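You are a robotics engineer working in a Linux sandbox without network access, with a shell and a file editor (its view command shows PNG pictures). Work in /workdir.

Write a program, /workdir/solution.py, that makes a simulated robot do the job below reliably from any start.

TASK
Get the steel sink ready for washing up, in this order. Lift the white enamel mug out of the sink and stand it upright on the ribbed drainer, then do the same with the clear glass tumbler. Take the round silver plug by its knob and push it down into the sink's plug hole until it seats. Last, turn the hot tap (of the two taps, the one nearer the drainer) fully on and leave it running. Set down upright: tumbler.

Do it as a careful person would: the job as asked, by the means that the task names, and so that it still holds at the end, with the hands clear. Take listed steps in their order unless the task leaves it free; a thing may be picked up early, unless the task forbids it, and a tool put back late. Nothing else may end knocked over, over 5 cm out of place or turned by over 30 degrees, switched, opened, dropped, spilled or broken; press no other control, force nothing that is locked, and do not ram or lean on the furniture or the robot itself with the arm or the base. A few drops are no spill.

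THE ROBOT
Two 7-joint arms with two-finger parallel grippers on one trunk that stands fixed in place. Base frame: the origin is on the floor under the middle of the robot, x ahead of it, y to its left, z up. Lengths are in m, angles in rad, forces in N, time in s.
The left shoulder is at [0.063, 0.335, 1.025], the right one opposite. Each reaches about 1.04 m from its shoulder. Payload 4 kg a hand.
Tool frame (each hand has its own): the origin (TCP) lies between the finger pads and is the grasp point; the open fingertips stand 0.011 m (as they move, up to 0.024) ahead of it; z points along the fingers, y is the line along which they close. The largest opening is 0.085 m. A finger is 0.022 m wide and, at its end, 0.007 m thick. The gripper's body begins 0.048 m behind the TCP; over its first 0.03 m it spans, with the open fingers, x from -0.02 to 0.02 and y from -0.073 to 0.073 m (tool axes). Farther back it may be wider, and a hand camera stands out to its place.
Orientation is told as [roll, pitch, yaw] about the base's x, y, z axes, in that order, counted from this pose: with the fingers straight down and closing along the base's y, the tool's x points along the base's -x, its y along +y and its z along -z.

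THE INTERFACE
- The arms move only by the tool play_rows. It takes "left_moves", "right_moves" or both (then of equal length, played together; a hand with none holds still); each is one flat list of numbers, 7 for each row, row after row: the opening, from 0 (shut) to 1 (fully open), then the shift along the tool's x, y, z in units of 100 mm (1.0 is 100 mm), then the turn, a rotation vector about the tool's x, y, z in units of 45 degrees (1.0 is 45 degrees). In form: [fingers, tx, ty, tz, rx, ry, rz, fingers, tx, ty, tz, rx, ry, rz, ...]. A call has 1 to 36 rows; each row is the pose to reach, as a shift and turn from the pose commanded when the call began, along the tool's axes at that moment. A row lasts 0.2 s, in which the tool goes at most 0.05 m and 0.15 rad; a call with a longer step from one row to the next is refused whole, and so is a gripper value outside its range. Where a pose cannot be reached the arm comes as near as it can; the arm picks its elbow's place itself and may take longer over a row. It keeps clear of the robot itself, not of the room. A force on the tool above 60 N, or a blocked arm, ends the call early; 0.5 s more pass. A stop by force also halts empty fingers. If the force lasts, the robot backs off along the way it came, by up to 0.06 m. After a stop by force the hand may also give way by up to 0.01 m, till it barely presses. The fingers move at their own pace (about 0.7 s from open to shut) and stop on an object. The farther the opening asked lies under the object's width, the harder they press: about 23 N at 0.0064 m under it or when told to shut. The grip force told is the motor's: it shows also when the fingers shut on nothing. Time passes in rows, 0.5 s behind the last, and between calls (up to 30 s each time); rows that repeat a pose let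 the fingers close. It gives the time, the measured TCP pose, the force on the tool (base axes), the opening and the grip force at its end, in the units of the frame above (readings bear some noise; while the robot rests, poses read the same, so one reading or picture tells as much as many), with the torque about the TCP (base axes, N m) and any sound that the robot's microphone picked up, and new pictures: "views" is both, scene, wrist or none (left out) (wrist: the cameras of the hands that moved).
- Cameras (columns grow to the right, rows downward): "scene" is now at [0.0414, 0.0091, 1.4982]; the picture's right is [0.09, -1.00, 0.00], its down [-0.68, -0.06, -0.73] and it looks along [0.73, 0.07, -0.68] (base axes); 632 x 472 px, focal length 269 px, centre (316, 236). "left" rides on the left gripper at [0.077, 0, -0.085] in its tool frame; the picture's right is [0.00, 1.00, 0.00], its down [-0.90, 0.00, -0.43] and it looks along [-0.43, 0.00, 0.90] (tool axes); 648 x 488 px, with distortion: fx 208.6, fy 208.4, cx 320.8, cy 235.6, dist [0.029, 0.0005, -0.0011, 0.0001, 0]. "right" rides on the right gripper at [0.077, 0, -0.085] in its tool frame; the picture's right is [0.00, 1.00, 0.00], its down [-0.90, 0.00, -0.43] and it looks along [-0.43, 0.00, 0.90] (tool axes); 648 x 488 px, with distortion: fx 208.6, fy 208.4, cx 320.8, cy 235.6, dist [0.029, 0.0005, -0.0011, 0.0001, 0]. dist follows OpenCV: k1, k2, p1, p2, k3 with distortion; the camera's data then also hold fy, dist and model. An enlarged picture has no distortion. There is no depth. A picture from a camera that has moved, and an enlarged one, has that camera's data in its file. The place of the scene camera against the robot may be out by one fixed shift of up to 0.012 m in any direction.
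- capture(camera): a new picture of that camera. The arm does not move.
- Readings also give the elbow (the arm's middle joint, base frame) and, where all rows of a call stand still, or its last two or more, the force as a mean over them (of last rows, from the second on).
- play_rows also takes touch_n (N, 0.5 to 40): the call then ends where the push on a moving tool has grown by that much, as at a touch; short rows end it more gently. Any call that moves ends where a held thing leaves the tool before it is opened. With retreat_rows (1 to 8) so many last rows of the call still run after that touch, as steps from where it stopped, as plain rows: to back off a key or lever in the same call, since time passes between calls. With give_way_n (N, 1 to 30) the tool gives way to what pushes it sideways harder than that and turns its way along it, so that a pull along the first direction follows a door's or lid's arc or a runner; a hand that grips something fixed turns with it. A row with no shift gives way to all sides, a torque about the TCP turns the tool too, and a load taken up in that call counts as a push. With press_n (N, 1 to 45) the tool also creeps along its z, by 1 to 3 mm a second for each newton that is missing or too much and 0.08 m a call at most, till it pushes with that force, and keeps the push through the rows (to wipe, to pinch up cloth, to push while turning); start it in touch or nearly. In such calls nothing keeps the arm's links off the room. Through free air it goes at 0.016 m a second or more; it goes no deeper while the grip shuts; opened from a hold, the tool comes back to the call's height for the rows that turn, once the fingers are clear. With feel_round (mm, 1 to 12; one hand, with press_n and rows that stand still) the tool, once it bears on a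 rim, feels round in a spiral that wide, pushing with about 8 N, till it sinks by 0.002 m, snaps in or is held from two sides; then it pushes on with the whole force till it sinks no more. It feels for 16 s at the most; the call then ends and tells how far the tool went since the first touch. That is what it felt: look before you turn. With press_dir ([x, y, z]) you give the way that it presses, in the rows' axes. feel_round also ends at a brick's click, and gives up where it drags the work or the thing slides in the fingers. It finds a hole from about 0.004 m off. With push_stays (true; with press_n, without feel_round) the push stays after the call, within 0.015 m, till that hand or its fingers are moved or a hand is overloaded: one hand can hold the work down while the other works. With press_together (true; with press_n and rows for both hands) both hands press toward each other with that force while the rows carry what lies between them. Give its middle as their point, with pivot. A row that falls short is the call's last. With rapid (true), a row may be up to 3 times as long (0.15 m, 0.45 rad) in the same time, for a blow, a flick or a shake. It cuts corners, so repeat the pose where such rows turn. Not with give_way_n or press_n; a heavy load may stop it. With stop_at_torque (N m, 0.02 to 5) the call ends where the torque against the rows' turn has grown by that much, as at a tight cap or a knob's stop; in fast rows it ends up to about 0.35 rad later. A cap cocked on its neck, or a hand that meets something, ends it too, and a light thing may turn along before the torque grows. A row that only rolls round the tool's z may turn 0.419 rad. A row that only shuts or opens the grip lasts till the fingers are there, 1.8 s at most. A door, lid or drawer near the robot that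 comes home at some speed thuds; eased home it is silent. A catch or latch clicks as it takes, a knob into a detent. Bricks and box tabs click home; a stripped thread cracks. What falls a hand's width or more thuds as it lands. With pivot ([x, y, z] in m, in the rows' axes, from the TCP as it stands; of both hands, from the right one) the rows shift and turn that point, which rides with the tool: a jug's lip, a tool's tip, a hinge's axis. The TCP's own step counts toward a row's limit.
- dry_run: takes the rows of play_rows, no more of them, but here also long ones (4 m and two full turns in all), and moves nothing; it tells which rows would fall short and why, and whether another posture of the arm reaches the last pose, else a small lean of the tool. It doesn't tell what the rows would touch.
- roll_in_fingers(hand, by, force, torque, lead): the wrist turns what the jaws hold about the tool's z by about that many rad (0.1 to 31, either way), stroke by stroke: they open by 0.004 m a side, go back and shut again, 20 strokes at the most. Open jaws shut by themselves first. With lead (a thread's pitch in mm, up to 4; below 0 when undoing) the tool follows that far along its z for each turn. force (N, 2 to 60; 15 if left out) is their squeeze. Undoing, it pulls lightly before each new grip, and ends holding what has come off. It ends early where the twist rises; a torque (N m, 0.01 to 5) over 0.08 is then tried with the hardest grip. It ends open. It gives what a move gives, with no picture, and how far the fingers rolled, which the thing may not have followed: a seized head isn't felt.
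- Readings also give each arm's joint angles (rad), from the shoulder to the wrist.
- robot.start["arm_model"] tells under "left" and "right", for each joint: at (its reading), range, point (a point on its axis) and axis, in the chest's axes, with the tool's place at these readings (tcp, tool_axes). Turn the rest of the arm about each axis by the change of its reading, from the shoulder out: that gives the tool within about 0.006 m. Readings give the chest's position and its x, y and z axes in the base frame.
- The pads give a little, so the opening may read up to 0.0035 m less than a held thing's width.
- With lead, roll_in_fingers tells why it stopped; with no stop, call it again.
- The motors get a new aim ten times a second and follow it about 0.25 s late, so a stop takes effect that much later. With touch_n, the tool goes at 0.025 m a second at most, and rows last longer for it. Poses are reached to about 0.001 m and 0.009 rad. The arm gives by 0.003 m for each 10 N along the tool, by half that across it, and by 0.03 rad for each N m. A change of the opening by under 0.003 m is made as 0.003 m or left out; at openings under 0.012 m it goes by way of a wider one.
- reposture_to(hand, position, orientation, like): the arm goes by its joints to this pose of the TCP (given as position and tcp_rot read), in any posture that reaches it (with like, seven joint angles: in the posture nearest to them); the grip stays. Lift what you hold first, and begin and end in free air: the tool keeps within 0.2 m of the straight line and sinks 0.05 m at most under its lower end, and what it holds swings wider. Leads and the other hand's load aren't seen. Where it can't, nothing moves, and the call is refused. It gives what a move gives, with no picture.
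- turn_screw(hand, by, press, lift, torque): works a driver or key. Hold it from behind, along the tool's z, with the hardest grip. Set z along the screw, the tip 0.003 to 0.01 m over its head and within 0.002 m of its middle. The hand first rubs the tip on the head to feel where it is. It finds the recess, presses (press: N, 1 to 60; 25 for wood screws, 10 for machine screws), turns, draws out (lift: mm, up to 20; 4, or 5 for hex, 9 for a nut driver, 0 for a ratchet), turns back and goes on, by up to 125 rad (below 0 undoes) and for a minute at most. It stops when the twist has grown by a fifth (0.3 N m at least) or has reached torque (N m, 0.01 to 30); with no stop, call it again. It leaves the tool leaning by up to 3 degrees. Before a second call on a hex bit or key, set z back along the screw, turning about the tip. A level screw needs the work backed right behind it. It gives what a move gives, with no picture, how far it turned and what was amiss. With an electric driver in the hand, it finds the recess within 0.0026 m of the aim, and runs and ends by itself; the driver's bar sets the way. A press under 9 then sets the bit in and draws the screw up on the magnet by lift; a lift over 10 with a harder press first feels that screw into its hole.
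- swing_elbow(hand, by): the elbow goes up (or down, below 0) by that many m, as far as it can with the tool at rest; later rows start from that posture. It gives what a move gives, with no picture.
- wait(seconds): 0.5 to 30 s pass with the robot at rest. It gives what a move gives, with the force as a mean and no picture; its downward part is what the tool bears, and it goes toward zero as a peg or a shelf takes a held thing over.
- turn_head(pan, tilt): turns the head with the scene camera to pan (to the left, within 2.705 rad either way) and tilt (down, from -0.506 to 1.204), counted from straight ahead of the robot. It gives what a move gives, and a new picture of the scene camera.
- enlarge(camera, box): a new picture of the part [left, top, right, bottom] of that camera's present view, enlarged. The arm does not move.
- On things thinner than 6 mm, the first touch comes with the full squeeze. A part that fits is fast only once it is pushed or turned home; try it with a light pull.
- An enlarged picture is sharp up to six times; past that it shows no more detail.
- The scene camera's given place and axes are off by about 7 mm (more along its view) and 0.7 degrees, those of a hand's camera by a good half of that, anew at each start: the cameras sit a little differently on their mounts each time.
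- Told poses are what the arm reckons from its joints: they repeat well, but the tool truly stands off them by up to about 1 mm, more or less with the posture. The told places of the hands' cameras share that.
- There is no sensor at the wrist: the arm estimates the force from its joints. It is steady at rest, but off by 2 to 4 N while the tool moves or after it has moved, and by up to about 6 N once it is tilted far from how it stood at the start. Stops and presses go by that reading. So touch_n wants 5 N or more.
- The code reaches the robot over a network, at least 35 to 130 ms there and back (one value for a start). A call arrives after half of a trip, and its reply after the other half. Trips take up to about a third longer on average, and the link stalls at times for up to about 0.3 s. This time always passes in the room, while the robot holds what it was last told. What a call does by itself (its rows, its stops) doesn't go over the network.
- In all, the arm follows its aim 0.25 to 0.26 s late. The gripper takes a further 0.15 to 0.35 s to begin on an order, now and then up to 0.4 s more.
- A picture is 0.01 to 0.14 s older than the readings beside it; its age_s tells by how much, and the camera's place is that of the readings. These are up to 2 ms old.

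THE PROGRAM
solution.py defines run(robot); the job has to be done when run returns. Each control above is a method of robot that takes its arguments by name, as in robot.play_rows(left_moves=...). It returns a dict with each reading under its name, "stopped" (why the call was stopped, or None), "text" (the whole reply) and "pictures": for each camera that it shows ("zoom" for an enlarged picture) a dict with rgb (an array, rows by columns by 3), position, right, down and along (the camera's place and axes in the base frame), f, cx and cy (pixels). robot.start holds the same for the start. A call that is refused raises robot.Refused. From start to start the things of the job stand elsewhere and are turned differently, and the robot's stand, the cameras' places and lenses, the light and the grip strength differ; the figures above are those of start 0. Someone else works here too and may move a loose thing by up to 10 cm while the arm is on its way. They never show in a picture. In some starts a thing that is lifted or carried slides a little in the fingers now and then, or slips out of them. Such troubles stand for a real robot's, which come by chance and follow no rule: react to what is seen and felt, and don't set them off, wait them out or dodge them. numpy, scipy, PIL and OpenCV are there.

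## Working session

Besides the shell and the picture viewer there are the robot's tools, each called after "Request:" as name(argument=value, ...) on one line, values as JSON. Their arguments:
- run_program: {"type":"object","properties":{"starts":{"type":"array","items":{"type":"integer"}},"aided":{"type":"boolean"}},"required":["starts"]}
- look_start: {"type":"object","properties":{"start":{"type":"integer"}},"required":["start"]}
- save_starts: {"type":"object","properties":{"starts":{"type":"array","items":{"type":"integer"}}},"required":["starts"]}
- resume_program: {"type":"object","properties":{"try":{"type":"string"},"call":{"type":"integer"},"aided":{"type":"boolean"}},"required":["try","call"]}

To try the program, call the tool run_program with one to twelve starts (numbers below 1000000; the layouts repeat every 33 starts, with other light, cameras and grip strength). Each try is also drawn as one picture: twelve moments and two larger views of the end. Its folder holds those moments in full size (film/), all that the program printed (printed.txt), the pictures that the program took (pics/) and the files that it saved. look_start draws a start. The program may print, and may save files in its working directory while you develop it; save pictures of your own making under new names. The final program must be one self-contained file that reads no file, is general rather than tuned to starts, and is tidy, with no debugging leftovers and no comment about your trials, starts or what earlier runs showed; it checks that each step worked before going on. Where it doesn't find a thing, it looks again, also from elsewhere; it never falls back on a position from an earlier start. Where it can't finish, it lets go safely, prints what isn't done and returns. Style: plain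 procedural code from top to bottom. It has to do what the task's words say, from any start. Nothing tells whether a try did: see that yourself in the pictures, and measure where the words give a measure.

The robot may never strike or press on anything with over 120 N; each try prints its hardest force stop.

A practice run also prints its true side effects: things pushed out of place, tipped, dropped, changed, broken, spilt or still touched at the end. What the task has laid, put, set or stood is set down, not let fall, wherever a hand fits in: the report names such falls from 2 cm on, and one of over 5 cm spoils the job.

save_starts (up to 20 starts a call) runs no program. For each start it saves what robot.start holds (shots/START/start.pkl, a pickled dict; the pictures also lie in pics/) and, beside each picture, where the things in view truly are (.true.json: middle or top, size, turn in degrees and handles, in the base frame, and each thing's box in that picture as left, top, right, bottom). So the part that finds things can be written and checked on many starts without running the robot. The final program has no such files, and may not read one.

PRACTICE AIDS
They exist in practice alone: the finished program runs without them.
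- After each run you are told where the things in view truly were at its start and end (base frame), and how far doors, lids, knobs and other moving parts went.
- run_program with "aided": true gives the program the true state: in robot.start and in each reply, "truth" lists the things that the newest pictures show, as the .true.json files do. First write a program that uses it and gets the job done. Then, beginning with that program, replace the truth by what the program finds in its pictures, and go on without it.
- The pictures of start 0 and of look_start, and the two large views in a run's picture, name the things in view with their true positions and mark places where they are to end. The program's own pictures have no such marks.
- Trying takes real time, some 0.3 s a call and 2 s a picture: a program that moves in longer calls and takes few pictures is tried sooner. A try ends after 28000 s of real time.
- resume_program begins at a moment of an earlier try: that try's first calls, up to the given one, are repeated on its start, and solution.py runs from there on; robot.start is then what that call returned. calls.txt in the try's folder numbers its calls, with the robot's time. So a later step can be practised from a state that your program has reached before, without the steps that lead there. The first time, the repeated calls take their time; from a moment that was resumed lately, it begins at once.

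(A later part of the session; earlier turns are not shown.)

```bash
cd /workdir && cat src/0_head.py src/1_geo.py src/2_vis.py
```

```text
"""Get a steel sink ready for washing up.

The mug and then the tumbler go from the bowl to the drainer, the plug is pushed into
the plug hole, and the hot tap is turned fully on.

A hand's pose is the array [x, y, z, yaw, lean, roll]: the TCP in the base frame, the
bearing on which the hand camera stands out, how far the fingers lean from straight down
toward that bearing, and their roll to the side.
The sink's own frame lies under the plug hole, with x toward the taps and y toward the drainer.
"""
import heapq
import itertools
from types import SimpleNamespace

import cv2
import numpy as np
from scipy.ndimage import map_coordinates
from scipy.optimize import minimize
from scipy.spatial.transform import Rotation

# The shape of the sink unit, in its own frame. Areas are (x from, x to, y from, y to).
BOWL = (-0.268, 0.213, -0.287, 0.287)
DRAINER = (-0.260, 0.250, 0.318, 0.828)
WORKTOP = (-0.300, 0.295, -0.335, 0.875)
BOWL_Z, DRAINER_Z, WORKTOP_Z = 0.617, 0.895, 0.902
TAP_X, TAP_Y, SPOKE_Z, CAP_Z = 0.26, 0.09, 1.076, 1.085

# The loose things: outer radius and height.
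RADIUS = {"mug": 0.044, "tumbler": 0.040, "plug": 0.034}
HEIGHT = {"mug": 0.080, "tumbler": 0.092, "plug": 0.027}

# The circles by which things are told: (radius, height over the thing's foot, weight).
# A weight below 0 stands for a circle that the thing does not have.
CIRCLES = {
    "mug": [(0.0435, 0.079, 0.7), (0.039, 0.078, 0.35), (0.029, 0.078, -0.2)],
    "tumbler": [(0.0382, 0.091, 1.1), (0.0448, 0.091, -0.5), (0.026, 0.091, -0.2)],
    "plug": [(0.033, 0.006, 0.55), (0.027, 0.008, 0.45), (0.009, 0.026, 0.25)],
    "plug hole": [(0.045, 0.001, 0.4), (0.0308, 0.001, 0.4), (0.020, 0.001, 0.3)],
    "strainer": [(0.020, 0.001, 1.0)],
}

# The robot.
SIDE = {"left": 1, "right": -1}
UPPER_ARM, FOREARM, WRIST_TO_TCP = 0.421, 0.314, 0.31
LONGEST_STRETCH = 0.722
FULL_OPENING, PINCH_OPENING = 0.085, 0.044
# How far the fingers may lean to push the plug home, to lift a vessel, and to pinch anything at all.
STEEPEST_PUSH, STEEPEST_LIFT, STEEPEST_PINCH = 0.3, 0.6, 1.05
FINGERS_DOWN = np.diag([1.0, -1.0, -1.0])


# ---------------------------------------------------------------- geometry

def wrap(angle):
    return (angle + np.pi) % (2 * np.pi) - np.pi


def turn_z(angle):
    return Rotation.from_euler("z", angle).as_matrix()


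def bearing(angle):
    """The level unit vector(s) on that bearing."""
    return np.stack([np.cos(angle), np.sin(angle), np.zeros_like(angle)], axis=-1)


def from_sink(sink, points):
    return np.asarray(points, float) @ turn_z(sink[2]).T + [sink[0], sink[1], 0.0]


def to_sink(sink, points):
    return (np.asarray(points, float) - [sink[0], sink[1], 0.0]) @ turn_z(sink[2])


def depth_inside(area, points, corner=0.05):
    """How far points of the sink's frame lie inside an area with round corners (below 0: outside)."""
    x = np.abs(points[..., 0] - (area[0] + area[1]) / 2) - (area[1] - area[0]) / 2 + corner
    y = np.abs(points[..., 1] - (area[2] + area[3]) / 2) - (area[3] - area[2]) / 2 + corner
    return corner - np.hypot(np.maximum(x, 0), np.maximum(y, 0)) - np.minimum(np.maximum(x, y), 0)


def level_distance(a, b):
    return np.linalg.norm(np.asarray(a)[..., :2] - np.asarray(b)[..., :2], axis=-1)


def grid(*axes):
    return np.array(list(itertools.product(*axes)), float)


def tool_axes(poses):
    """The tool's x, y and z axes, as columns, at one pose or many."""
    return Rotation.from_euler("ZYX", np.asarray(poses)[..., 3:] * [1, -1, 1]).as_matrix() @ FINGERS_DOWN


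def pose_of(position, axes, near_yaw):
    yaw, pitch, roll = Rotation.from_matrix(axes @ FINGERS_DOWN).as_euler("ZYX")
    return np.array([*position, near_yaw + wrap(yaw - near_yaw), -pitch, roll])


def shifted(poses, by):
    return poses + np.append(by, np.zeros(3))


def raised(poses, by):
    return shifted(poses, [0, 0, by])


# ---------------------------------------------------------------- reading pictures

def project(picture, points):
    """Pixel columns and rows of base-frame points in a picture without distortion."""
    offset = np.asarray(points, float) - picture["position"]
    depth = np.maximum(offset @ picture["along"], 1e-4)
    return (picture["cx"] + picture["f"] * (offset @ picture["right"]) / depth,
            picture["cy"] + picture["f"] * (offset @ picture["down"]) / depth)


def pixel_at_height(picture, column, row, z):
    ray = (picture["along"] + picture["right"] * (column - picture["cx"]) / picture["f"]
           + picture["down"] * (row - picture["cy"]) / picture["f"])
    return picture["position"] + ray * (z - picture["position"][2]) / ray[2]


def brightness(picture, blur=0.7):
    """Log brightness, in which an edge counts the same in shade as in glare."""
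    grey = picture["rgb"].astype(np.float32).mean(axis=2)
    return np.log(cv2.GaussianBlur(grey, (0, 0), blur) + 25.0)


def sample(image, picture, points):
    columns, rows = project(picture, points)
    return map_coordinates(image, [rows, columns], order=1, mode="nearest")


def colours(picture, points):
    """Log red, green and blue at base-frame points."""
    image = np.log(cv2.GaussianBlur(picture["rgb"].astype(np.float32), (0, 0), 0.7) + 15.0)
    return np.stack([sample(image[..., k], picture, points) for k in range(3)], axis=-1)


def top_view(image, picture, middle, half, cell):
    """The image as seen straight from above on the level plane through middle (rows: x, columns: y)."""
    ticks = np.arange(-round(half / cell), round(half / cell) + 1) * cell
    x, y = np.meshgrid(middle[0] + ticks, middle[1] + ticks, indexing="ij")
    columns, rows = project(picture, np.dstack([x, y, np.full_like(x, middle[2])]))
    pixels_per_cell = cell * picture["f"] / np.linalg.norm(middle - picture["position"])
    if pixels_per_cell > 1.5:
        image = cv2.GaussianBlur(image, (0, 0), 0.45 * pixels_per_cell)
    return cv2.remap(image, columns.astype(np.float32), rows.astype(np.float32), cv2.INTER_LINEAR,
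                     borderMode=cv2.BORDER_CONSTANT, borderValue=float("nan"))


def edge_field(view, faint):
    """Edge directions as (cos, sin) of the doubled angle; faint edges count nearly like strong ones."""
    along_x, along_y = (np.nan_to_num(g) for g in np.gradient(view))
    xx, yy, xy = (cv2.GaussianBlur(a, (0, 0), 0.9) for a in (along_x ** 2, along_y ** 2, along_x * along_y))
    strength = xx + yy + faint ** 2
    return np.dstack([(xx - yy) / strength, 2 * xy / strength]).astype(np.float32)


def outline_scores(field, points, normals, cell):
    """For each cell of an edge field: how well the outline fits when laid there (1 at best)."""
    reach = int(np.abs(points[:, :2]).max() / cell) + 2
    kernel = np.zeros((2 * reach + 1, 2 * reach + 1, 2), np.float32)
    spots = points[:, :2] / cell + reach
    doubled = np.stack([np.cos(2 * normals), np.sin(2 * normals)], axis=1) / len(points)
    for corner in grid((0, 1), (0, 1)):
        cells = (np.floor(spots) + corner).astype(int)
        share = np.prod(1 - np.abs(spots - cells), axis=1)
        np.add.at(kernel, (cells[:, 0], cells[:, 1]), doubled * share[:, None])
    return sum(cv2.filter2D(field[..., k], -1, kernel[..., k], borderType=cv2.BORDER_CONSTANT) for k in (0, 1))


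def peak(scores, middle, cell):
    """The best score of a map that is centred on middle, and its place."""
    best = np.array(np.unravel_index(np.argmax(scores), scores.shape))
    return scores.max(), middle + np.append((best - len(scores) // 2) * cell, 0.0)


def sink_outline():
    """Points on the edges of the sink's top and on the drainer's ribs, with their normals."""
    points, normals = [], []
    for x0, x1, y0, y1 in (BOWL, DRAINER, WORKTOP):
        for edge, normal in ((grid((x0, x1), np.arange(y0 + 0.04, y1 - 0.04, 0.003), [0]), 0.0),
                             (grid(np.arange(x0 + 0.04, x1 - 0.04, 0.003), (y0, y1), [0]), np.pi / 2)):
            points.append(edge)
            normals.append(np.full(len(edge), normal))
    ribs = grid(np.linspace(-0.222, 0.180, 10), np.arange(0.34, 0.80, 0.015), [0])
    return np.vstack(points + [ribs]), np.concatenate(normals + [np.zeros(len(ribs))])


def match_sink(picture, middle, half, cell, yaws):
    """The best fit of the sink's outline in a picture: its score and the sink's (x, y, yaw)."""
    field = edge_field(top_view(brightness(picture, 0.5), picture, middle, half, cell), 0.02)
    points, normals = sink_outline()
    centre = points.mean(axis=0)
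    fits = []
    for yaw in yaws:
        score, place = peak(outline_scores(field, (points - centre) @ turn_z(yaw).T, normals + yaw, cell),
                            middle, cell)
        fits.append((score, np.append((place - turn_z(yaw) @ centre)[:2], yaw)))
    return max(fits, key=lambda fit: fit[0])


def circle_scores(picture, name, middle, half, cell):
    """For each spot within half of middle: how well the thing's circles show if its foot stands there."""
    image = brightness(picture)
    angles = np.linspace(0, 2 * np.pi, 360, endpoint=False)
    total = 0.0
    for radius, height, weight in CIRCLES[name]:
        border = int(radius / cell) + 3
        view = top_view(image, picture, middle + [0, 0, height], (round(half / cell) + border) * cell, cell)
        scores = outline_scores(edge_field(view, 0.02), radius * bearing(angles), angles, cell)
        total = total + weight * scores[border:-border, border:-border]
    return total


def edge_agreement(field, points, normals, cell):
    """How well an edge field's edges at points (from its middle) lie across the given normals."""
    spots = [points[..., k] / cell + len(field) // 2 for k in (0, 1)]
    cos, sin = (map_coordinates(field[..., k], spots, order=1) for k in (0, 1))
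    return cos * np.cos(2 * normals) + sin * np.sin(2 * normals)


def bar_scores(picture, middle, radii, half_width, angles):
    """For each angle: how well the two sides of a level bar show that points away from middle."""
    cell = 0.0005
    field = edge_field(top_view(brightness(picture), picture, middle, radii[1] + 0.01, cell), 0.015)
    sides = grid(np.linspace(*radii, 12), (-half_width, half_width))
    angles = angles[:, None]
    points = sides[:, :1] * bearing(angles) + sides[:, 1:] * bearing(angles + np.pi / 2)
    return edge_agreement(field, points, angles + np.pi / 2, cell).mean(axis=1)


def handle_bearing(picture, foot):
    """The bearing on which a short bar of the mug's own colour shows beside a mug that stands at foot."""
    angles, cell = np.radians(np.arange(0, 360, 2.0)), 0.0005
    middle, outward, across = foot + [0, 0, 0.064], bearing(angles[:, None]), bearing(angles[:, None] + np.pi / 2)
    sides = bar_scores(picture, middle, (0.05, 0.069), 0.007, angles)
    runs_on = np.maximum(bar_scores(picture, middle, (0.082, 0.1), 0.007, angles), 0)
    field = edge_field(top_view(brightness(picture), picture, foot + [0, 0, 0.045], 0.09, cell), 0.015)
    end = edge_agreement(field, 0.0765 * outward + np.linspace(-0.005, 0.005, 5)[:, None] * across,
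                         angles[:, None], cell).mean(axis=1)
    patch = grid(np.linspace(0.05, 0.066, 6), (-0.004, 0, 0.004))
    enamel = np.median(colours(picture, foot + [0, 0, 0.078] + 0.0385 * bearing(angles)), axis=0)
    off = colours(picture, middle + patch[:, :1] * outward + patch[:, 1:] * across) - enamel
    off_shade = off.mean(axis=2, keepdims=True)
    unlike = (0.3 * np.abs(off_shade) + 15 * np.abs(off - off_shade)).mean(axis=(1, 2))
    return angles[np.argmax(sides + 0.5 * end - 0.5 * runs_on - unlike)]


def is_look_alike(picture, name, foot):
    """Whether the circles at foot belong to another thing than the one named: the open plug hole
    has a strainer that the plug has not, and the mug a blue rim that the tumbler has not."""
    if name == "plug":
        return circle_scores(picture, "strainer", foot, 0.015, 0.0008).max() > 0.75
    rings = np.arange(0.032, 0.053, 0.001)[:, None, None] * bearing(np.radians(np.arange(0, 360, 2.0)))
    red, _, blue = np.moveaxis(colours(picture, foot + [0, 0, HEIGHT["mug"]] + rings), -1, 0)
    blueness = np.median(blue - red, axis=1)
    blue_rim = blueness[8:16].max() > max(blueness[:3].mean(), blueness[-2:].mean()) + 0.035
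    return blue_rim != (name == "mug")


def find_cap(picture, near, within):
    """The middle of the hot tap's red cap if it shows that close to near, else None."""
    rgb = cv2.GaussianBlur(picture["rgb"].astype(np.float32), (0, 0), 0.8) + 15
    redness = rgb[..., 0] / rgb[..., 1:].max(axis=2)
    mask = (redness > max(1.3, np.sqrt(redness.max()))).astype(np.uint8)
    _, _, stats, middles = cv2.connectedComponentsWithStats(mask)
    for blob in 1 + np.argsort(-stats[1:, cv2.CC_STAT_AREA]):
        place = pixel_at_height(picture, *middles[blob], CAP_Z)
        if stats[blob, cv2.CC_STAT_AREA] > 15 and level_distance(place, near) < within:
            return place
    return None


def spoke_bearing(picture, hub):
    """The bearing, within a quarter turn, of the four spokes of a tap head."""
    angles = np.radians(np.arange(0, 360, 0.5))
    scores = bar_scores(picture, hub, (0.017, 0.03), 0.0045, angles).reshape(4, -1).mean(axis=0)
    return angles[np.argmax(scores)]


def camera_shift(picture, tcp, axes, opening):
    """How far the hand camera truly sits off its given place (tool axes), from where the open fingertips show."""
    slope_down, slope_right = np.gradient(cv2.GaussianBlur(brightness(picture, 0.5), (0, 0), 1.8))
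    points, normals = [], []
    for side in (-1, 1):
        for ends in ([[0.007, 0, 0.011], [-0.007, 0, 0.011]],
                     [[-0.011, 0, 0.006], [-0.011, 0, -0.020]],
                     [[0.0103, 0.006, 0.0093], [0.0103, 0.001, 0.0093]]):
            edge = np.linspace(*((np.array(ends) + [0, opening / 2, 0]) * [1, side, 1]), 10)
            columns, rows = project(picture, tcp + edge @ axes.T)
            outward = side * np.array([rows[0] - rows[-1], columns[-1] - columns[0]])
            points.append(edge)
            normals += [outward / np.linalg.norm(outward)] * len(edge)
    points, normals = np.vstack(points), np.array(normals)
    shift = np.zeros(3)
    for span, count in ((0.013, 41), (0.0012, 13)):
        shifts = shift + grid(*[np.linspace(-span, span, count)] * 3)
        places = tcp + (points - shifts[:, None]) @ axes.T
        slope = (sample(slope_right, picture, places) * normals[:, 0]
                 + sample(slope_down, picture, places) * normals[:, 1])
        contrast = (np.sign(slope) * np.sqrt(np.abs(slope))).mean(axis=1)
        shift = shifts[np.argmax(contrast)]
    return contrast.max(), shift
```

```bash
cd /workdir && cat src/3_plan.py src/4_move.py src/5_look.py
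```

```text
# ---------------------------------------------------------------- reach and room

def shoulder(hand):
    return np.array([0.063, 0.335 * SIDE[hand], 1.025])


def arm_bearing(hand, points):
    offset = np.asarray(points)[..., :3] - shoulder(hand)
    return np.arctan2(offset[..., 1], offset[..., 0])


def make_poses(hand, points, yaws, leans, in_tool):
    """Poses that bring the tool-frame point in_tool to the given points, with the wrist least twisted."""
    poses = np.zeros((len(yaws), 6))
    poses[:, 3], poses[:, 4] = yaws, leans
    poses[:, :3] = points - tool_axes(poses) @ in_tool
    ahead = arm_bearing(hand, poses)
    poses[:, 3] = ahead + wrap(yaws - ahead)
    return poses


def posture(hand, poses):
    """Wrists, elbows (taken to be up), how far the arm is stretched, and which of the poses it can reach."""
    pointing = tool_axes(poses)[:, :, 2]
    wrist = poses[:, :3] - WRIST_TO_TCP * pointing
    stretch = np.linalg.norm(wrist - shoulder(hand), axis=1)
    out = (wrist - shoulder(hand)) / stretch[:, None]
    up = [0, 0, 1] - out * out[:, 2:]
    up /= np.linalg.norm(up, axis=1, keepdims=True)
    along = np.minimum((stretch ** 2 + UPPER_ARM ** 2 - FOREARM ** 2) / (2 * stretch), UPPER_ARM)[:, None]
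    elbow = shoulder(hand) + along * out + np.sqrt(UPPER_ARM ** 2 - along ** 2) * up
    bend = np.arccos(np.clip(np.sum((wrist - elbow) * pointing, axis=1) / FOREARM, -1, 1))
    twist = np.abs(poses[:, 3] - arm_bearing(hand, wrist))
    return wrist, elbow, stretch, (stretch > 0.3) & (stretch < LONGEST_STRETCH) & (bend < 1.97) & (twist < 2.5)


def hand_balls(opening):
    """Balls (x, y, z, radius) in the tool's frame that cover fingers, gripper, cameras and wrist."""
    balls = [(0, 0, -0.075, 0.028), (0.083, 0, -0.098, 0.028)]
    balls += [(0, 0, z, 0.047) for z in np.arange(-0.115, -0.34, -0.035)]
    balls += [(0.058, y, -0.15, 0.024) for y in (-0.033, 0, 0.033)]
    for side in (-1, 1):
        balls += [(0, side * (opening / 2 + 0.003), 0.010, 0.012), (0, side * (opening / 2 + 0.006), -0.012, 0.013),
                  (0, side * (opening / 2 + 0.014), -0.035, 0.018), (0, side * (0.03 + 0.3 * opening), -0.062, 0.02)]
    return np.array(balls)


def room_around(job, points, skip):
    """Distance from base-frame points to the sink, the wall, the taps and the loose things but skip."""
    local = to_sink(job.sink, points)
    x, y, z = np.moveaxis(local, -1, 0)
    inside = depth_inside(BOWL, local)
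    top = np.where(depth_inside(DRAINER, local) > 0.01, DRAINER_Z, WORKTOP_Z)
    gaps = [np.where(z > top, np.hypot(np.maximum(inside, 0), z - top), np.minimum(inside, z - BOWL_Z)),
            WORKTOP[1] + 0.01 - x,
            np.hypot(np.hypot(x - TAP_X, np.abs(y) - TAP_Y), np.maximum(z - SPOKE_Z + 0.01, 0)) - 0.04,
            np.hypot(np.hypot(x - np.clip(x, 0.115, TAP_X), np.abs(y) - TAP_Y), z - np.clip(z, 1.0, 1.03)) - 0.02]
    for name, thing in job.things.items():
        if name != skip:
            posts = [(thing.foot, RADIUS[name])]
            if name == "mug":
                posts.append((thing.foot, 0.076) if thing.handle is None
                             else (thing.foot + 0.058 * bearing(thing.handle), 0.018))
            for foot, radius in posts:
                beside, over = level_distance(points, foot) - radius, z - foot[2] - HEIGHT[name]
                gaps.append(np.where(over > 0, np.hypot(np.maximum(beside, 0), over), beside))
    return np.min(gaps, axis=0)


def clearance(job, hand, poses, balls, skip=None):
    """The least room around the balls and the forearm at each pose; -1 where it is out of reach."""
    wrist, elbow, _, reached = posture(hand, poses)
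    result = np.full(len(poses), -1.0)
    if reached.any():
        poses, wrist, elbow = poses[reached], wrist[reached], elbow[reached]
        middles = poses[:, None, :3] + np.einsum("nij,mj->nmi", tool_axes(poses), balls[:, :3])
        points = np.concatenate([middles, np.linspace(wrist, elbow, 8, axis=1)], axis=1)
        result[reached] = (room_around(job, points, skip) - np.append(balls[:, 3], [0.047] * 8)).min(axis=1)
    return result


def strain(job, hand, poses, balls, skip=None, least=0.006):
    """A cost for each pose that grows with tight room, a stretched arm and a twisted wrist."""
    room = clearance(job, hand, poses, balls, skip)
    stretch = posture(hand, poses)[2]
    cost = (25 * np.maximum(0.035 - room, 0) + 8 * np.maximum(stretch - 0.695, 0)
            + 0.06 * np.abs(poses[:, 3] - arm_bearing(hand, poses)))
    return np.where(room > least, cost, np.inf)


def find_route(job, start, goal, balls, skip):
    """Poses to go through from start to goal that keep hand and load clear, or None."""
    hubs = from_sink(job.sink, grid((-0.16, -0.04), (-0.12, 0.0, 0.14, 0.34), (0.85, 1.03, 1.1, 1.16)))
    nodes = [start, goal]
    for end in (start, goal):
        nodes += [raised(end, z - end[2]) for z in (0.83, 0.9, 1.03, 1.1, 1.16) if z > end[2]]
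        nodes += [np.append(hub, end[3:]) for hub in hubs]
    nodes = np.array(nodes)
    room = clearance(job, job.hand, nodes, balls, skip)

    def length(a, b):
        return np.linalg.norm((nodes[a] - nodes[b]) * [1, 1, 1, 0.15, 0.25, 0.25])

    for margin in (0.03, 0.012):
        queue, done = [(0.0, 0.0, [0])], set()
        while queue:
            _, gone, path = heapq.heappop(queue)
            here = path[-1]
            if here in done:
                continue
            if len(path) > 1:
                leg = np.linspace(nodes[path[-2]], nodes[here], int(length(path[-2], here) / 0.01) + 2)
                needed = max(min(margin, room[path[-2]], room[here]) - 0.004, -0.5)
                if clearance(job, job.hand, leg[1:], balls, skip).min() < needed:
                    continue
            if here == 1:
                return list(nodes[path[1:]])
            done.add(here)
            for node in range(1, len(nodes)):
                if node not in done and (node == 1 or room[node] > margin):
                    cost = gone + length(here, node) + 0.03
                    heapq.heappush(queue, (cost + length(node, 1), cost, path + [node]))
    return None


def foot_in_tool(name, side, lean):
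    """Where a thing's foot is in the tool's frame: the plug is pinched by its knob, a vessel by its wall."""
    up = np.array([np.sin(lean), 0, -np.cos(lean)])
    if name == "plug":
        return np.array([-0.004 * lean, 0, 0.013 + 0.003 * lean]) - 0.022 * up
    under_rim = 0.02 - 0.05 * max(lean - STEEPEST_LIFT, 0)
    return np.array([0, side * (RADIUS[name] - 0.003), 0]) - (HEIGHT[name] - under_rim) * up


def end_strain(job, hand, poses, name):
    """The strain of coming straight down on a thing, or with it, at each pose."""
    balls = hand_balls(PINCH_OPENING)
    return np.maximum(strain(job, hand, poses, balls[balls[:, 2] < -0.02], name),
                      strain(job, hand, raised(poses, 0.08), balls, name))


def plan_carry(job, name, foot, spots, spot_costs, steepest):
    """The easiest way to take a thing that stands at foot and stand it on one of the spots, or None."""
    yaws = np.radians(np.arange(0, 360, 10.0))
    spot_of, turn_of = grid(range(len(spots)), range(0, len(yaws), 2)).astype(int).T
    handle = job.things[name].handle if foot is job.things[name].foot else None
    sides = (0,) if name == "plug" else (-1, 1)
    best = None
    for lean, hand, side in itertools.product(np.arange(0, steepest + 0.01, 0.075), SIDE, sides):
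        held = foot_in_tool(name, side, lean)
        takes = make_poses(hand, foot, yaws, lean, held)
        take_costs = end_strain(job, hand, takes, name) + 1.2 * lean + 0.05 * (hand != job.hand)
        if handle is not None:
            apart = np.abs(wrap(yaws + side * np.pi / 2 - handle))
            take_costs += np.where(apart < 0.8, np.inf, 0.4 * np.maximum(1.3 - apart, 0))
        if take_costs.min() >= (best.cost if best else np.inf):
            continue
        puts = make_poses(hand, spots[spot_of], yaws[turn_of], lean, held)
        put_costs = end_strain(job, hand, puts, name) + spot_costs[spot_of]
        take = takes[np.argmin(take_costs)]
        put_costs += 0.03 * np.abs(puts[:, 3] - take[3])
        cost = take_costs.min() + put_costs.min()
        if cost < (best.cost if best else np.inf):
            choice = np.argmin(put_costs)
            best = SimpleNamespace(cost=cost, hand=hand, held=held, take=take, put=puts[choice],
                                   spot=spots[spot_of[choice]])
    return best


def plan_view(job, target, eye, half):
    """The hand and pose whose camera comes nearest to eye and sees half around target past the fingers."""
    options = grid(np.linspace(-0.16, 0.12, 8), np.linspace(-0.12, 0.12, 7),
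                   np.radians(np.arange(-90, 91, 30)), np.arange(0, 0.8, 0.15))
    eyes = eye + np.pad(options[:, :2], ((0, 0), (0, 1))) @ turn_z(job.sink[2]).T
    choices = []
    for hand in SIDE:
        poses = make_poses(hand, eyes, options[:, 2] + job.sink[2], options[:, 3], job.mounts[hand]["position"])
        sight = np.einsum("nji,nj->ni", tool_axes(poses), target - eyes)
        hidden = np.hypot(np.maximum(np.arctan2(half - sight[:, 0], sight[:, 2]) - 0.58, 0),
                          np.maximum(np.arctan2(half + sight[:, 0], sight[:, 2]) - 0.40, 0))
        costs = (strain(job, hand, poses, hand_balls(FULL_OPENING), least=0.025) + 4 * level_distance(eyes, eye)
                 + 3 * hidden + half * np.abs(options[:, 2]) + 0.1 * options[:, 3] + 0.35 * (hand != job.hand))
        choices.append((costs.min(), hand, poses[np.argmin(costs)]))
    cost, hand, pose = min(choices, key=lambda choice: choice[0])
    if np.isinf(cost):
        raise RuntimeError("no hand can get a view of the place")
    return hand, pose


# ---------------------------------------------------------------- moving

def reading(job, what):
    return np.array(job.readings[f"{job.hand}_{what}"])


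def present_pose(job):
    """The working hand's pose; its yaw is counted on through the twist of the last joint."""
    model = job.robot.start["arm_model"][job.hand]
    sense = -np.sign(np.dot(model["axis"][6], model["tool_axes"][2]))
    position = reading(job, "position")
    axes = Rotation.from_euler("xyz", reading(job, "tcp_rot")).as_matrix() @ np.diag([-1.0, 1.0, -1.0])
    return pose_of(position, axes, arm_bearing(job.hand, position) + sense * reading(job, "joint angles")[6])


def play(job, poses, **options):
    """Play one row for each pose with the working hand. Returns why the call was stopped, or None."""
    start = present_pose(job)
    axes = tool_axes(start)
    poses = np.array(poses)
    shifts = (poses[:, :3] - start[:3]) @ axes / 0.1
    turns = Rotation.from_matrix(axes.T @ tool_axes(poses)).as_rotvec() / (np.pi / 4)
    fingers = np.full((len(poses), 1), job.opening[job.hand] / FULL_OPENING)
    options[f"{job.hand}_moves"] = np.hstack([fingers, shifts, turns]).ravel().tolist()
    job.readings = job.robot.play_rows(**options)
    return job.readings["stopped"]


def move(job, goal, step=0.04):
    """Go straight to a pose, starting and stopping softly, at no more than step a row."""
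    while True:
        start = present_pose(job)
        rows = max(np.linalg.norm(goal[:3] - start[:3]) / step, np.abs(goal[3:] - start[3:]).sum() / (3.4 * step))
        part = min(1.0, 33 / max(rows, 1e-6))
        count = int(np.ceil(rows * part)) + 2
        speeds = np.minimum(np.minimum(np.arange(count), np.arange(count)[::-1]) + 1, 3)
        stopped = play(job, start + np.outer(part * np.cumsum(speeds) / speeds.sum(), goal - start))
        if stopped:
            raise RuntimeError(stopped)
        if part == 1.0:
            break
    if np.linalg.norm(reading(job, "position") - goal[:3]) > 0.015:
        raise RuntimeError("the hand fell short of its pose")


def feel_toward(job, goal, force, step=0.004):
    """Go slowly toward a pose until the hand meets that force. Returns whether it did."""
    start = present_pose(job)
    count = int(np.clip(np.linalg.norm(goal[:3] - start[:3]) / step + 1, 2, 36))
    return play(job, np.linspace(start, goal, count + 1)[1:], touch_n=force) is not None


def set_fingers(job, opening):
    job.opening[job.hand] = opening
    play(job, [present_pose(job)])


def travel(job, goal, skip=None):
    """Go to a pose by a clear route, with whatever the hand holds."""
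    balls = hand_balls(max(job.opening[job.hand], float(reading(job, "grip_width"))))
    if job.load:
        balls, skip = np.vstack([balls, job.load.balls]), job.load.name
    route = find_route(job, present_pose(job), goal, balls, skip)
    if route is None:
        raise RuntimeError("there is no clear way for the hand")
    for pose in route:
        move(job, pose, 0.025 if job.load else 0.04)


def rest_pose(hand):
    return np.array([0.15, 0.68 * SIDE[hand], 1.22, 1.3 * SIDE[hand], 0.2, 0])


def ready_pose(hand):
    return np.array([0.42, 0.42 * SIDE[hand], 1.2, 0.25 * SIDE[hand], 0.1, 0])


def clear_the_view(job):
    """Swing both hands out to the sides, turning their cameras outward."""
    for hand in SIDE:
        job.hand = hand
        start, ready = present_pose(job), ready_pose(hand)
        ready[3] += (start[3] - arm_bearing(hand, start)) / 2
        ready[4] = 0
        move(job, ready)
        move(job, rest_pose(hand))
    job.hand = None


def put_hand_away(job):
    if job.hand:
        travel(job, ready_pose(job.hand))
        move(job, rest_pose(job.hand))
        job.hand = None


def use_hand(job, hand):
    """Make that hand the working one; the other rests out of the way."""
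    if hand != job.hand:
        put_hand_away(job)
        job.hand = hand
        move(job, ready_pose(hand))
    if hand not in job.camera_shifts:
        true_up_camera(job)


# ---------------------------------------------------------------- looking

def camera_mount(start, hand):
    """A hand camera's data with its place and axes told in the tool's frame."""
    picture = start["pictures"][hand]
    axes = Rotation.from_euler("xyz", start[f"{hand}_tcp_rot"]).as_matrix() @ np.diag([-1.0, 1.0, -1.0])
    mount = {**picture, **{key: picture[key] @ axes for key in ("right", "down", "along")}}
    mount["position"] = (picture["position"] - start[f"{hand}_position"]) @ axes
    return mount


def enlarge_at(job, camera, view, target, zoom):
    """An enlarged picture about the target, which is given in the same frame as the camera's view."""
    size = np.array(view["rgb"].shape[1::-1])
    half = size / zoom / 2
    middle = np.clip(project(view, target), half, size - half)
    box = np.round([*(middle - half), *(middle + half)]).astype(int).tolist()
    return job.robot.enlarge(camera=camera, box=box)["pictures"]["zoom"]


def hand_picture(job, target, half):
    """A picture by the working hand's camera that takes in half around the target."""
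    pose, mount = present_pose(job), job.mounts[job.hand]
    in_tool = (target - pose[:3]) @ tool_axes(pose)
    depth = (in_tool - mount["position"]) @ mount["along"]
    zoom = np.clip(len(mount["rgb"]) / 2 / mount["f"] * depth / half, 1.1, 6)
    picture = enlarge_at(job, job.hand, mount, in_tool, zoom)
    shift = tool_axes(pose) @ job.camera_shifts.get(job.hand, np.zeros(3))
    return {**picture, "position": picture["position"] + shift}


def true_up_camera(job):
    """Measure how the working hand's camera sits on its mount, with the dark fingers against bright steel."""
    job.opening[job.hand] = FULL_OPENING
    local = grid(np.arange(-0.14, 0.1, 0.03), (-0.05, 0.0, 0.05, 0.44, 0.47, 0.5), [1.06])
    places = from_sink(job.sink, local)
    poses = make_poses(job.hand, places, arm_bearing(job.hand, places), 0.8, np.zeros(3))
    costs = (strain(job, job.hand, poses, hand_balls(FULL_OPENING)) + (depth_inside(DRAINER, local) < 0)
             + np.abs(posture(job.hand, poses)[2] - 0.45))
    pictures = []
    for goal in poses[np.argsort(costs)[:5]]:
        travel(job, goal)
        pose = present_pose(job)
        pictures.append(enlarge_at(job, job.hand, job.mounts[job.hand], np.zeros(3), 2.8))
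        if len(pictures) > 1:
            blend = {**pictures[-1], "rgb": np.mean([picture["rgb"] for picture in pictures], axis=0)}
            contrast, shift = camera_shift(blend, pose[:3], tool_axes(pose), float(reading(job, "grip_width")))
            if contrast > 0.35:
                job.camera_shifts[job.hand] = shift
                return
    job.camera_shifts[job.hand] = np.zeros(3)


def look_from(job, eye, target, half):
    """Bring a hand camera as near to eye as it can come, and take a picture of the target."""
    hand, pose = plan_view(job, target, eye, half)
    use_hand(job, hand)
    travel(job, pose)
    if job.opening[hand] != FULL_OPENING:
        set_fingers(job, FULL_OPENING)
    return hand_picture(job, target, half)


def find_sink(job):
    """Find the sink with the head camera, then place it more exactly with a hand camera."""
    first_pan = job.robot.start["head pan, tilt"][0]
    for pan in (first_pan, first_pan - 0.4, first_pan + 0.4, 0.0, -0.9, 0.9):
        job.readings = job.robot.turn_head(pan=pan, tilt=0.75)
        picture = job.readings["pictures"]["scene"]
        ahead = 0.7 * bearing(pan) + [0, 0, WORKTOP_Z]
        score, sink = match_sink(picture, ahead, 1.1, 0.008, pan + np.radians(np.arange(-80, 81, 2)))
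        tap = from_sink(sink, [TAP_X, TAP_Y, CAP_Z])
        if score > 0.5 and find_cap(enlarge_at(job, "scene", picture, tap, 5), tap, 0.15) is not None:
            job.sink = sink
            break
    else:
        raise RuntimeError("the sink is nowhere in sight")
    middle = from_sink(job.sink, [-0.02, 0.27, WORKTOP_Z])
    for eye in ([-0.17, 0.27, 1.33], [-0.22, 0.17, 1.36], [-0.1, 0.35, 1.3]):
        picture = look_from(job, from_sink(job.sink, eye), middle, 0.4)
        score, sink = match_sink(picture, middle, 0.75, 0.003, job.sink[2] + np.radians(np.arange(-4, 4.1, 0.25)))
        if score > 0.35 and level_distance(sink, job.sink) < 0.1:
            job.sink = sink
            return
    raise RuntimeError("the sink is not where the head camera showed it")


def locate(picture, name, near, half):
    """The best score within half of near, and the foot of the thing that would give it."""
    score, foot = peak(circle_scores(picture, name, near, half, 0.0012), near, 0.0012)
    return score, peak(circle_scores(picture, name, foot, 0.003, 0.0005), foot, 0.0005)[1]


def inspect(job, name, near):
    """Look straight down at a place. If the thing stands upright there, note where and return True."""
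    top = near + [0, 0, HEIGHT[name]]
    picture = look_from(job, top + [0, 0, 0.25], top, 0.09)
    score, foot = locate(picture, name, near, 0.03)
    if score < 0.6 or is_look_alike(picture, name, foot):
        return False
    job.things[name] = SimpleNamespace(foot=foot, handle=handle_bearing(picture, foot) if name == "mug" else None)
    return True


def survey(job, area, names):
    """Look over the bowl or the drainer, from more places if need be, and note which of the things stand there."""
    floor = BOWL_Z if area is BOWL else DRAINER_Z
    local = np.array([(area[0] + area[1]) / 2, (area[2] + area[3]) / 2, floor])
    middle, cell = from_sink(job.sink, local), 0.0012
    for name in names:
        job.things.pop(name, None)
    maps = {name: [] for name in names}
    for eyes in (((0.0, 0.08), (-0.04, -0.08)), ((-0.12, 0.0),)):
        for x, y in eyes:
            eye = from_sink(job.sink, [local[0] + x, local[1] + y, 1.16 if area is BOWL else 1.24])
            picture = look_from(job, eye, middle + [0, 0, 0.04], 0.28)
            for name in names:
                maps[name].append(circle_scores(picture, name, middle, 0.26, cell))
        for name in names:
            scores = np.sort(maps[name], axis=0)[-2:].mean(axis=0)
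            for _ in range(4):
                score, foot = peak(scores, middle, cell)
                if name in job.things or score < 0.5:
                    break
                cv2.circle(scores, cv2.minMaxLoc(scores)[3], int(0.035 / cell), 0, -1)
                if all(np.linalg.norm(foot - other.foot) > 0.05 for other in job.things.values()):
                    inspect(job, name, foot)
        if all(name in job.things for name in names):
            return


def find(job, name):
    """Make sure where a thing is now: first where it was last seen, then anywhere on the sink."""
    areas = (DRAINER, BOWL) if name == "plug" else (BOWL, DRAINER)
    if name in job.things:
        if inspect(job, name, job.things[name].foot):
            return
        areas = (DRAINER, BOWL) if on_drainer(job, name, -0.05) else (BOWL, DRAINER)
    for area in areas:
        survey(job, area, [name])
        if name in job.things:
            return
    raise RuntimeError(f"the {name} is not to be seen standing anywhere")


def on_drainer(job, name, margin):
    foot = job.things[name].foot
    return foot[2] > BOWL_Z + 0.1 and depth_inside(DRAINER, to_sink(job.sink, foot)) > margin
```

```bash
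cd /workdir && cat src/6_task.py; cat dev/build.sh dev/mk.sh; cat dev/dbg.py
```

```text
# ---------------------------------------------------------------- taking and setting down

def holding(job):
    """Whether the fingers are stopped by something as wide as what they should hold."""
    low, high = (0.009, 0.026) if job.load.name == "plug" else (0.0012, 0.02)
    return low < reading(job, "grip_width") < high


def pinch(job, name, plan):
    """Come down on a thing in steps, checking at each that it is still there, and shut the fingers on it."""
    thing, pose = job.things[name], plan.take
    use_hand(job, plan.hand)
    job.opening[job.hand] = PINCH_OPENING
    travel(job, raised(pose, 0.08), name)
    for next_height in (0.03 if name == "plug" else 0.055, None):
        picture = hand_picture(job, thing.foot + [0, 0, HEIGHT[name]], 0.075)
        score, foot = locate(picture, name, thing.foot, 0.02)
        if score < 0.45 or level_distance(foot, thing.foot) > 0.008:
            raise RuntimeError(f"the {name} is no longer where it was")
        pose, thing.foot = shifted(pose, foot - thing.foot), foot
        if next_height:
            move(job, raised(pose, next_height), 0.02)
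    if feel_toward(job, pose, 7, 0.005) and reading(job, "position")[2] > pose[2] + 0.005:
        raise RuntimeError(f"the fingers met something on their way down to the {name}")
    set_fingers(job, 0)
    job.load = SimpleNamespace(name=name, foot=plan.held, balls=load_balls(name, thing, pose))
    if not holding(job):
        job.load = None
        raise RuntimeError(f"the fingers missed the {name}")


def load_balls(name, thing, pose):
    """Balls in the tool's frame that cover a thing as it is taken at that pose."""
    middle = thing.foot + [0, 0, HEIGHT[name] / 2]
    balls = [(middle, np.hypot(RADIUS[name], HEIGHT[name] / 2) - 0.005)]
    if thing.handle is not None:
        balls.append((middle + 0.055 * bearing(thing.handle), 0.025))
    return np.array([[*((point - pose[:3]) @ tool_axes(pose)), radius] for point, radius in balls])


def lift(job):
    """Lift the load a little, and make sure that it is still held, a vessel by more than the very fingertips."""
    name = job.load.name
    move(job, raised(present_pose(job), 0.04), 0.01)
    if not holding(job):
        raise RuntimeError(f"the {name} slipped out of the fingers")
    if name != "plug":
        foot = load_foot(job)
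        picture = hand_picture(job, foot + [0, 0, HEIGHT[name]], 0.07)
        sag = max(np.arange(0, 0.037, 0.004),
                  key=lambda by: circle_scores(picture, name, foot - [0, 0, by], 0.015, 0.001).max())
        if sag > 0.022:
            raise RuntimeError(f"the {name} has slid down to the fingertips")


def load_foot(job):
    pose = present_pose(job)
    return pose[:3] + tool_axes(pose) @ job.load.foot


def lower_onto(job, pose):
    """Lower the load until it bears on what is under it, which it should at about that pose."""
    last = np.inf
    for _ in range(6):
        touched = feel_toward(job, raised(pose, -0.015), 6, 0.003)
        height = reading(job, "position")[2]
        if not holding(job):
            raise RuntimeError(f"the {job.load.name} slipped out of the fingers")
        if not touched or height < pose[2] + 0.006 or height > last - 0.0015:
            return
        last = height


def let_go(job):
    """Open the fingers and draw the hand straight up off what it has set down."""
    pose = present_pose(job)
    set_fingers(job, PINCH_OPENING - 0.006)
    note_load_left(job)
    feel_toward(job, raised(pose, 0.03), 20, 0.005)
    move(job, raised(pose, 0.08), 0.02)


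def note_load_left(job):
    """Note the load as standing under the place where the hand last had it."""
    foot = load_foot(job)
    foot[2] = BOWL_Z if depth_inside(BOWL, to_sink(job.sink, foot)) > 0 else DRAINER_Z
    job.things[job.load.name] = SimpleNamespace(foot=foot, handle=None)
    job.load = None


def carry(job, name, plan, push=0):
    """Take a thing, stand it on the plan's spot, push it down with that force, and let go."""
    pinch(job, name, plan)
    lift(job)
    travel(job, raised(plan.put, 0.04))
    lower_onto(job, plan.put)
    if push and not feel_toward(job, raised(present_pose(job), -0.05), push, 0.002):
        raise RuntimeError(f"the {name} gave no resistance")
    let_go(job)


def slide_nearer(job, name):
    """Draw a thing that only far-leaning fingers can pinch a little way toward the front of the bowl."""
    foot = job.things[name].foot
    plan = plan_carry(job, name, foot, foot[None], np.zeros(1), STEEPEST_PINCH)
    if plan is None:
        raise RuntimeError(f"no hand can take the {name} from where it is")
    ways = 0.08 * bearing(np.radians(np.arange(0, 360, 15.0)))
    room = np.min([room_around(job, foot + part * ways + [0, 0, 0.07], name) for part in (0.5, 1)], axis=0)
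    costs = (end_strain(job, plan.hand, plan.take + np.pad(ways, ((0, 0), (0, 3))), name) - 100 * room
             + 10 * level_distance(to_sink(job.sink, foot + ways), [-0.1, 0.05]))
    if np.isinf(costs.min()):
        raise RuntimeError(f"there is no room to draw the {name} nearer")
    pinch(job, name, plan)
    feel_toward(job, shifted(present_pose(job), ways[np.argmin(costs)] + [0, 0, 0.002]), 12, 0.005)
    let_go(job)


def free_spots(job, name, xs, ys, z):
    """Those spots of a grid on the sink that leave room to the other things, and a cost for being near them."""
    spots = from_sink(job.sink, grid(xs, ys, [z]))
    gaps = np.ones(len(spots))
    for other, thing in job.things.items():
        if other != name:
            gaps = np.minimum(gaps, np.linalg.norm(spots - thing.foot, axis=1))
    return spots[gaps > 0.135], 6 * np.maximum(0.19 - gaps[gaps > 0.135], 0)


def bring(job, name, spots, costs, steepest, push=0):
    """Carry a thing to one of the spots and return True; or, where no one arm does that well,
    only to a place from which the rest is easier, and return False."""
    foot = job.things[name].foot
    direct = plan_carry(job, name, foot, spots, costs, steepest)
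    if direct is None or direct.cost > 1.3:
        stops = np.vstack([free_spots(job, name, (-0.13, -0.05), (-0.13, -0.04, 0.06, 0.15), BOWL_Z)[0],
                           free_spots(job, name, (-0.19, -0.1), (0.39, 0.47), DRAINER_Z)[0]])
        onward = [plan_carry(job, name, stop, spots, costs, steepest) for stop in stops]
        staged = plan_carry(job, name, foot, stops, np.array([plan.cost if plan else np.inf for plan in onward]),
                            STEEPEST_PINCH if name == "plug" else STEEPEST_LIFT)
        if staged and (direct is None or staged.cost < direct.cost):
            carry(job, name, staged)
            return False
    if direct is None:
        slide_nearer(job, name)
        return False
    carry(job, name, direct, push)
    return True


def back_off(job):
    """After a mishap: set down whatever is still held, open the fingers and get the hand clear."""
    if job.load and holding(job):
        pose = present_pose(job)
        spots = np.vstack([free_spots(job, job.load.name, (-0.13, -0.03), (-0.14, 0.0, 0.14), BOWL_Z)[0],
                           free_spots(job, job.load.name, (-0.18, -0.08), (0.4, 0.5, 0.6), DRAINER_Z)[0]])
        puts = np.array([np.append(spot - tool_axes(pose) @ job.load.foot, pose[3:]) for spot in spots])
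        put = puts[np.argmin(end_strain(job, job.hand, puts, job.load.name) + level_distance(puts, pose))]
        travel(job, raised(put, 0.04))
        lower_onto(job, put)
        let_go(job)
    elif job.hand:
        if job.load:
            note_load_left(job)
        set_fingers(job, max(job.opening[job.hand], PINCH_OPENING))
        pose = present_pose(job)
        if clearance(job, job.hand, pose[None], hand_balls(PINCH_OPENING))[0] < 0.02:
            feel_toward(job, raised(pose, 0.06), 20, 0.005)


# ---------------------------------------------------------------- the steps of the job

def stand_on_drainer(job, name):
    """One go at a vessel. Returns whether it is then seen standing on the drainer."""
    find(job, name)
    if not on_drainer(job, name, 0.05):
        spots, costs = free_spots(job, name, np.arange(-0.17, 0.12, 0.04), np.arange(0.41, 0.74, 0.04), DRAINER_Z)
        costs += 2 * np.maximum(0.13 - depth_inside(DRAINER, to_sink(job.sink, spots)), 0)
        if name == "mug":
            # The corner that both arms reach is kept for the tumbler.
            costs += 3 * np.maximum(0.17 - level_distance(to_sink(job.sink, spots), [-0.17, 0.41]), 0)
        bring(job, name, spots, costs, STEEPEST_LIFT)
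        find(job, name)
    return on_drainer(job, name, 0.05)


def find_plug_hole(job):
    near = from_sink(job.sink, [0, 0, BOWL_Z])
    for offset in ([0, 0, 0.25], [-0.06, 0.05, 0.28], [-0.06, -0.05, 0.33]):
        score, hole = locate(look_from(job, near + offset, near, 0.08), "plug hole", near, 0.04)
        if score > 0.7:
            return hole
    raise RuntimeError("the plug hole is not to be seen")


def seat_plug(job):
    """One go at the plug. Returns whether it was pushed down and is then seen in the middle of the hole."""
    if job.hole is None:
        job.hole = find_plug_hole(job)
    find(job, "plug")
    if not bring(job, "plug", job.hole[None], np.zeros(1), STEEPEST_PUSH, push=40):
        return False
    find(job, "plug")
    return np.linalg.norm(job.things["plug"].foot - job.hole) < 0.005


def look_at_tap(job, facing):
    """Look at the hot tap from the front: the middle of its spokes and their bearing."""
    near = from_sink(job.sink, [TAP_X, TAP_Y, SPOKE_Z])
    for offset in ([-0.09, 0, 0.04], [-0.13, 0, 0.07], [-0.12, 0.03, 0.09]):
        travel(job, np.append(near + turn_z(job.sink[2]) @ offset, facing))
        picture = hand_picture(job, near, 0.06)
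        hub = find_cap(picture, near, 0.05)
        if hub is not None:
            hub[2] = SPOKE_Z
            return hub, spoke_bearing(picture, hub)
    raise RuntimeError("the hot tap is not to be seen")


def open_hot_tap(job):
    """One go at the tap: the shut fingertips push its front spoke anticlockwise up to the stop.
    Returns whether the stop was felt and the head is seen to have made its quarter turn."""
    facing = np.array([job.sink[2], 1.15, 0])
    at_tap = np.append(from_sink(job.sink, [TAP_X, TAP_Y, SPOKE_Z]), facing)
    use_hand(job, min(SIDE, key=lambda hand: posture(hand, at_tap[None])[2][0]))
    job.opening[job.hand] = 0
    hub, spokes = look_at_tap(job, facing)
    if job.tap_shut is None:
        job.tap_shut = job.sink[2] + np.pi + wrap(4 * (spokes - job.sink[2])) / 4
    ahead, left = bearing(job.sink[2]), bearing(job.sink[2] + np.pi / 2)

    def turned():
        return (spokes - job.tap_shut + 0.04) % (np.pi / 2) - 0.04

    def behind_spoke(angle, gap):
        spoke = job.tap_shut + angle
        corner = hub + (0.025 + 0.007 * angle) * bearing(spoke) - gap * bearing(spoke + np.pi / 2)
        return np.append(corner + 0.007 * left - 0.024 * tool_axes(at_tap)[:, 2], facing)

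    for force in (15, 25, 40):
        entry = behind_spoke(turned(), 0.011)
        move(job, shifted(entry, -0.04 * ahead), 0.02)
        feel_toward(job, entry, 8)
        play(job, [entry] + [behind_spoke(angle, 0.004) for angle in np.arange(turned(), 1.4, 0.06)])
        at_stop = feel_toward(job, shifted(present_pose(job), 0.03 * ahead), force, 0.002)
        move(job, shifted(present_pose(job), -0.06 * ahead), 0.015)
        hub, spokes = look_at_tap(job, facing)
        if at_stop and turned() > 1.44:
            return True
    return False


def look_round(job):
    """Find the sink and the things on it."""
    if job.sink is None:
        clear_the_view(job)
        find_sink(job)
    survey(job, DRAINER, ["plug"])
    survey(job, BOWL, ["mug", "tumbler"])
    return True


def keep_trying(job, step, *arguments):
    """Repeat a step until it is seen to have worked, backing off after each mishap."""
    troubles = (RuntimeError, job.robot.Refused)
    for _ in range(8):
        try:
            if job.load is None and step(job, *arguments):
                return True
        except troubles as trouble:
            print(f"Trying again: {trouble}.")
        try:
            back_off(job)
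        except troubles as trouble:
            print(f"Could not back off: {trouble}.")
    return False


def run(robot):
    job = SimpleNamespace(robot=robot, readings=robot.start, hand=None, load=None,
                          opening=dict.fromkeys(SIDE, FULL_OPENING),
                          mounts={hand: camera_mount(robot.start, hand) for hand in SIDE}, camera_shifts={},
                          sink=None, hole=None, tap_shut=None, things={})
    steps = [("find the sink", look_round),
             ("stand the mug on the drainer", stand_on_drainer, "mug"),
             ("stand the tumbler on the drainer", stand_on_drainer, "tumbler"),
             ("seat the plug", seat_plug),
             ("turn the hot tap fully on", open_hot_tap)]
    for number, (title, *step) in enumerate(steps):
        if not keep_trying(job, *step):
            print("Not done:", "; ".join(left[0] for left in steps[number:]))
            break
        print("Done:", title)
    keep_trying(job, lambda job: put_hand_away(job) is None)
cd /workdir; sh dev/mk.sh; cp dev/sol.py solution.py; if [ "$1" = dbg ]; then cat dev/dbg.py >> solution.py; fi; python3 -c "import solution"
cd /workdir; cat src/[0-9]_*.py > dev/sol.py


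# ======== debug
import pickle, traceback
np.set_printoptions(precision=4,suppress=True,linewidth=200)
_L=[]; _T={}; _J=[None]; _print=print
def print(*a):
    with open('log.txt','a') as f: _print(*a,file=f)
    if str(a[0]).startswith(('Try','Not','Could')): _print(*a)
def _fmt(v):
    if isinstance(v,SimpleNamespace): return 'job' if hasattr(v,'robot') else '{'+' '.join(f'{k}={_fmt(x)}' for k,x in vars(v).items() if k!='balls')+'}'
    if isinstance(v,dict): return 'pic#%s'%v.get('n')
    if isinstance(v,np.ndarray): return str(v) if v.size<9 else f'arr{v.shape}'
    if isinstance(v,(float,np.floating)): return '%.4g'%v
    if isinstance(v,(tuple,list)): return '('+', '.join(_fmt(x) for x in v[:4])+')'
    return str(v)
def _wrap(n,extra=None):
    f=globals()[n]
    def g(*a,**k):
        if a and hasattr(a[0],'robot'): _J[0]=a[0]
        r=f(*a,**k)
        if n=='plan_carry' and a[2] is not a[0].things[a[1]].foot: return r
        print('  %.0f'%_J[0].readings['clock'] if _J[0] else '',n,' '.join(_fmt(x) for x in a if not hasattr(x,'robot')),'->',_fmt(r),extra(a,r) if extra else '')
        return r
    globals()[n]=g
_N={'mug':'enamel mug','plug hole':'catering sink plug hole'}
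def _true(name):
    t=_T.get(_N.get(name,name))
    if not t: return None,None
    if 'top' in t: return np.array(t['top']),t
    c=np.array(t['centre'],float); c[2]-=HEIGHT[name]/2
    if name=='mug': c-=0.016*bearing(np.radians(t['yaw']))
    return c,t
def _loc(a,r):
    c,t=_true(a[1]); return '' if c is None else 'ERR %s tilt %s yaw %s'%(np.round(1000*(r[1]-c),1),t.get('tilt'),t.get('yaw'))
def _st(a,r):
    j=a[0]; return 'at %s F %s w %s el %s'%(present_pose(j),reading(j,'ft_force'),reading(j,'grip_width'),reading(j,'elbow')[2])
class _R:
    def __init__(s,r): s.r=r; s.start=r.start; s.Refused=r.Refused; s.n=0
    def __getattr__(s,n):
        def f(**k):
            r=getattr(s.r,n)(**k); s.n+=1
            if r.get('truth') and r.get('pictures'): _T.update({t['name']:t for t in r['truth']})
            odd=[l for l in r['text'].split('\n') if l and not l.startswith(('left','right','chest','head','clock'))]
            odd=[o for o in odd if 'as much as was asked' not in o]
            if odd and n!='enlarge': print('  ! call',s.n,[o[:300] for o in odd])
            if n=='play_rows' and traceback.extract_stack()[-3].name=='open_hot_tap': h=_J[0].hand; print('  arc',r[h+'_position'],r[h+'_ft_force'])
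            if n=='play_rows' and _J[0].load: h=_J[0].hand; print('    carry',s.n,'%.0f'%r['clock'],r[h+'_position'],r[h+'_grip_width'],r[h+'_finger_force'])
            if n=='enlarge':
                p=r['pictures']['zoom']; p['n']=s.n; j=_J[0]
                _L.append({**p,'rgb':cv2.imencode('.png',p['rgb'])[1],'truth':dict(_T),'cam':k['camera'],'pose':present_pose(j) if j and j.hand else None,'shift':j.camera_shifts.get(j.hand) if j else None,'load':dict(vars(j.load)) if j and j.load else None,'sink':j.sink if j else None,'by':[x.name for x in traceback.extract_stack() if x.name not in('g','f')][-4:]})
            return r
        return f
_wrap('locate',_loc); _wrap('clear_the_view')
for _n in ('plan_carry','camera_shift','match_sink','is_look_alike'): _wrap(_n)
_wrap('inspect',lambda a,r:_fmt(a[0].things.get(a[1])))
_wrap('look_at_tap',lambda a,r:str({k:v for k,v in _T.get('hot tap head',{}).items() if k in('centre','now')}))
for _n in ('feel_toward','set_fingers'): _wrap(_n,_st)
_run=run
def run(robot):
    try: _run(_R(robot))
    finally: pickle.dump(_L,open('log.pkl','wb'))
```

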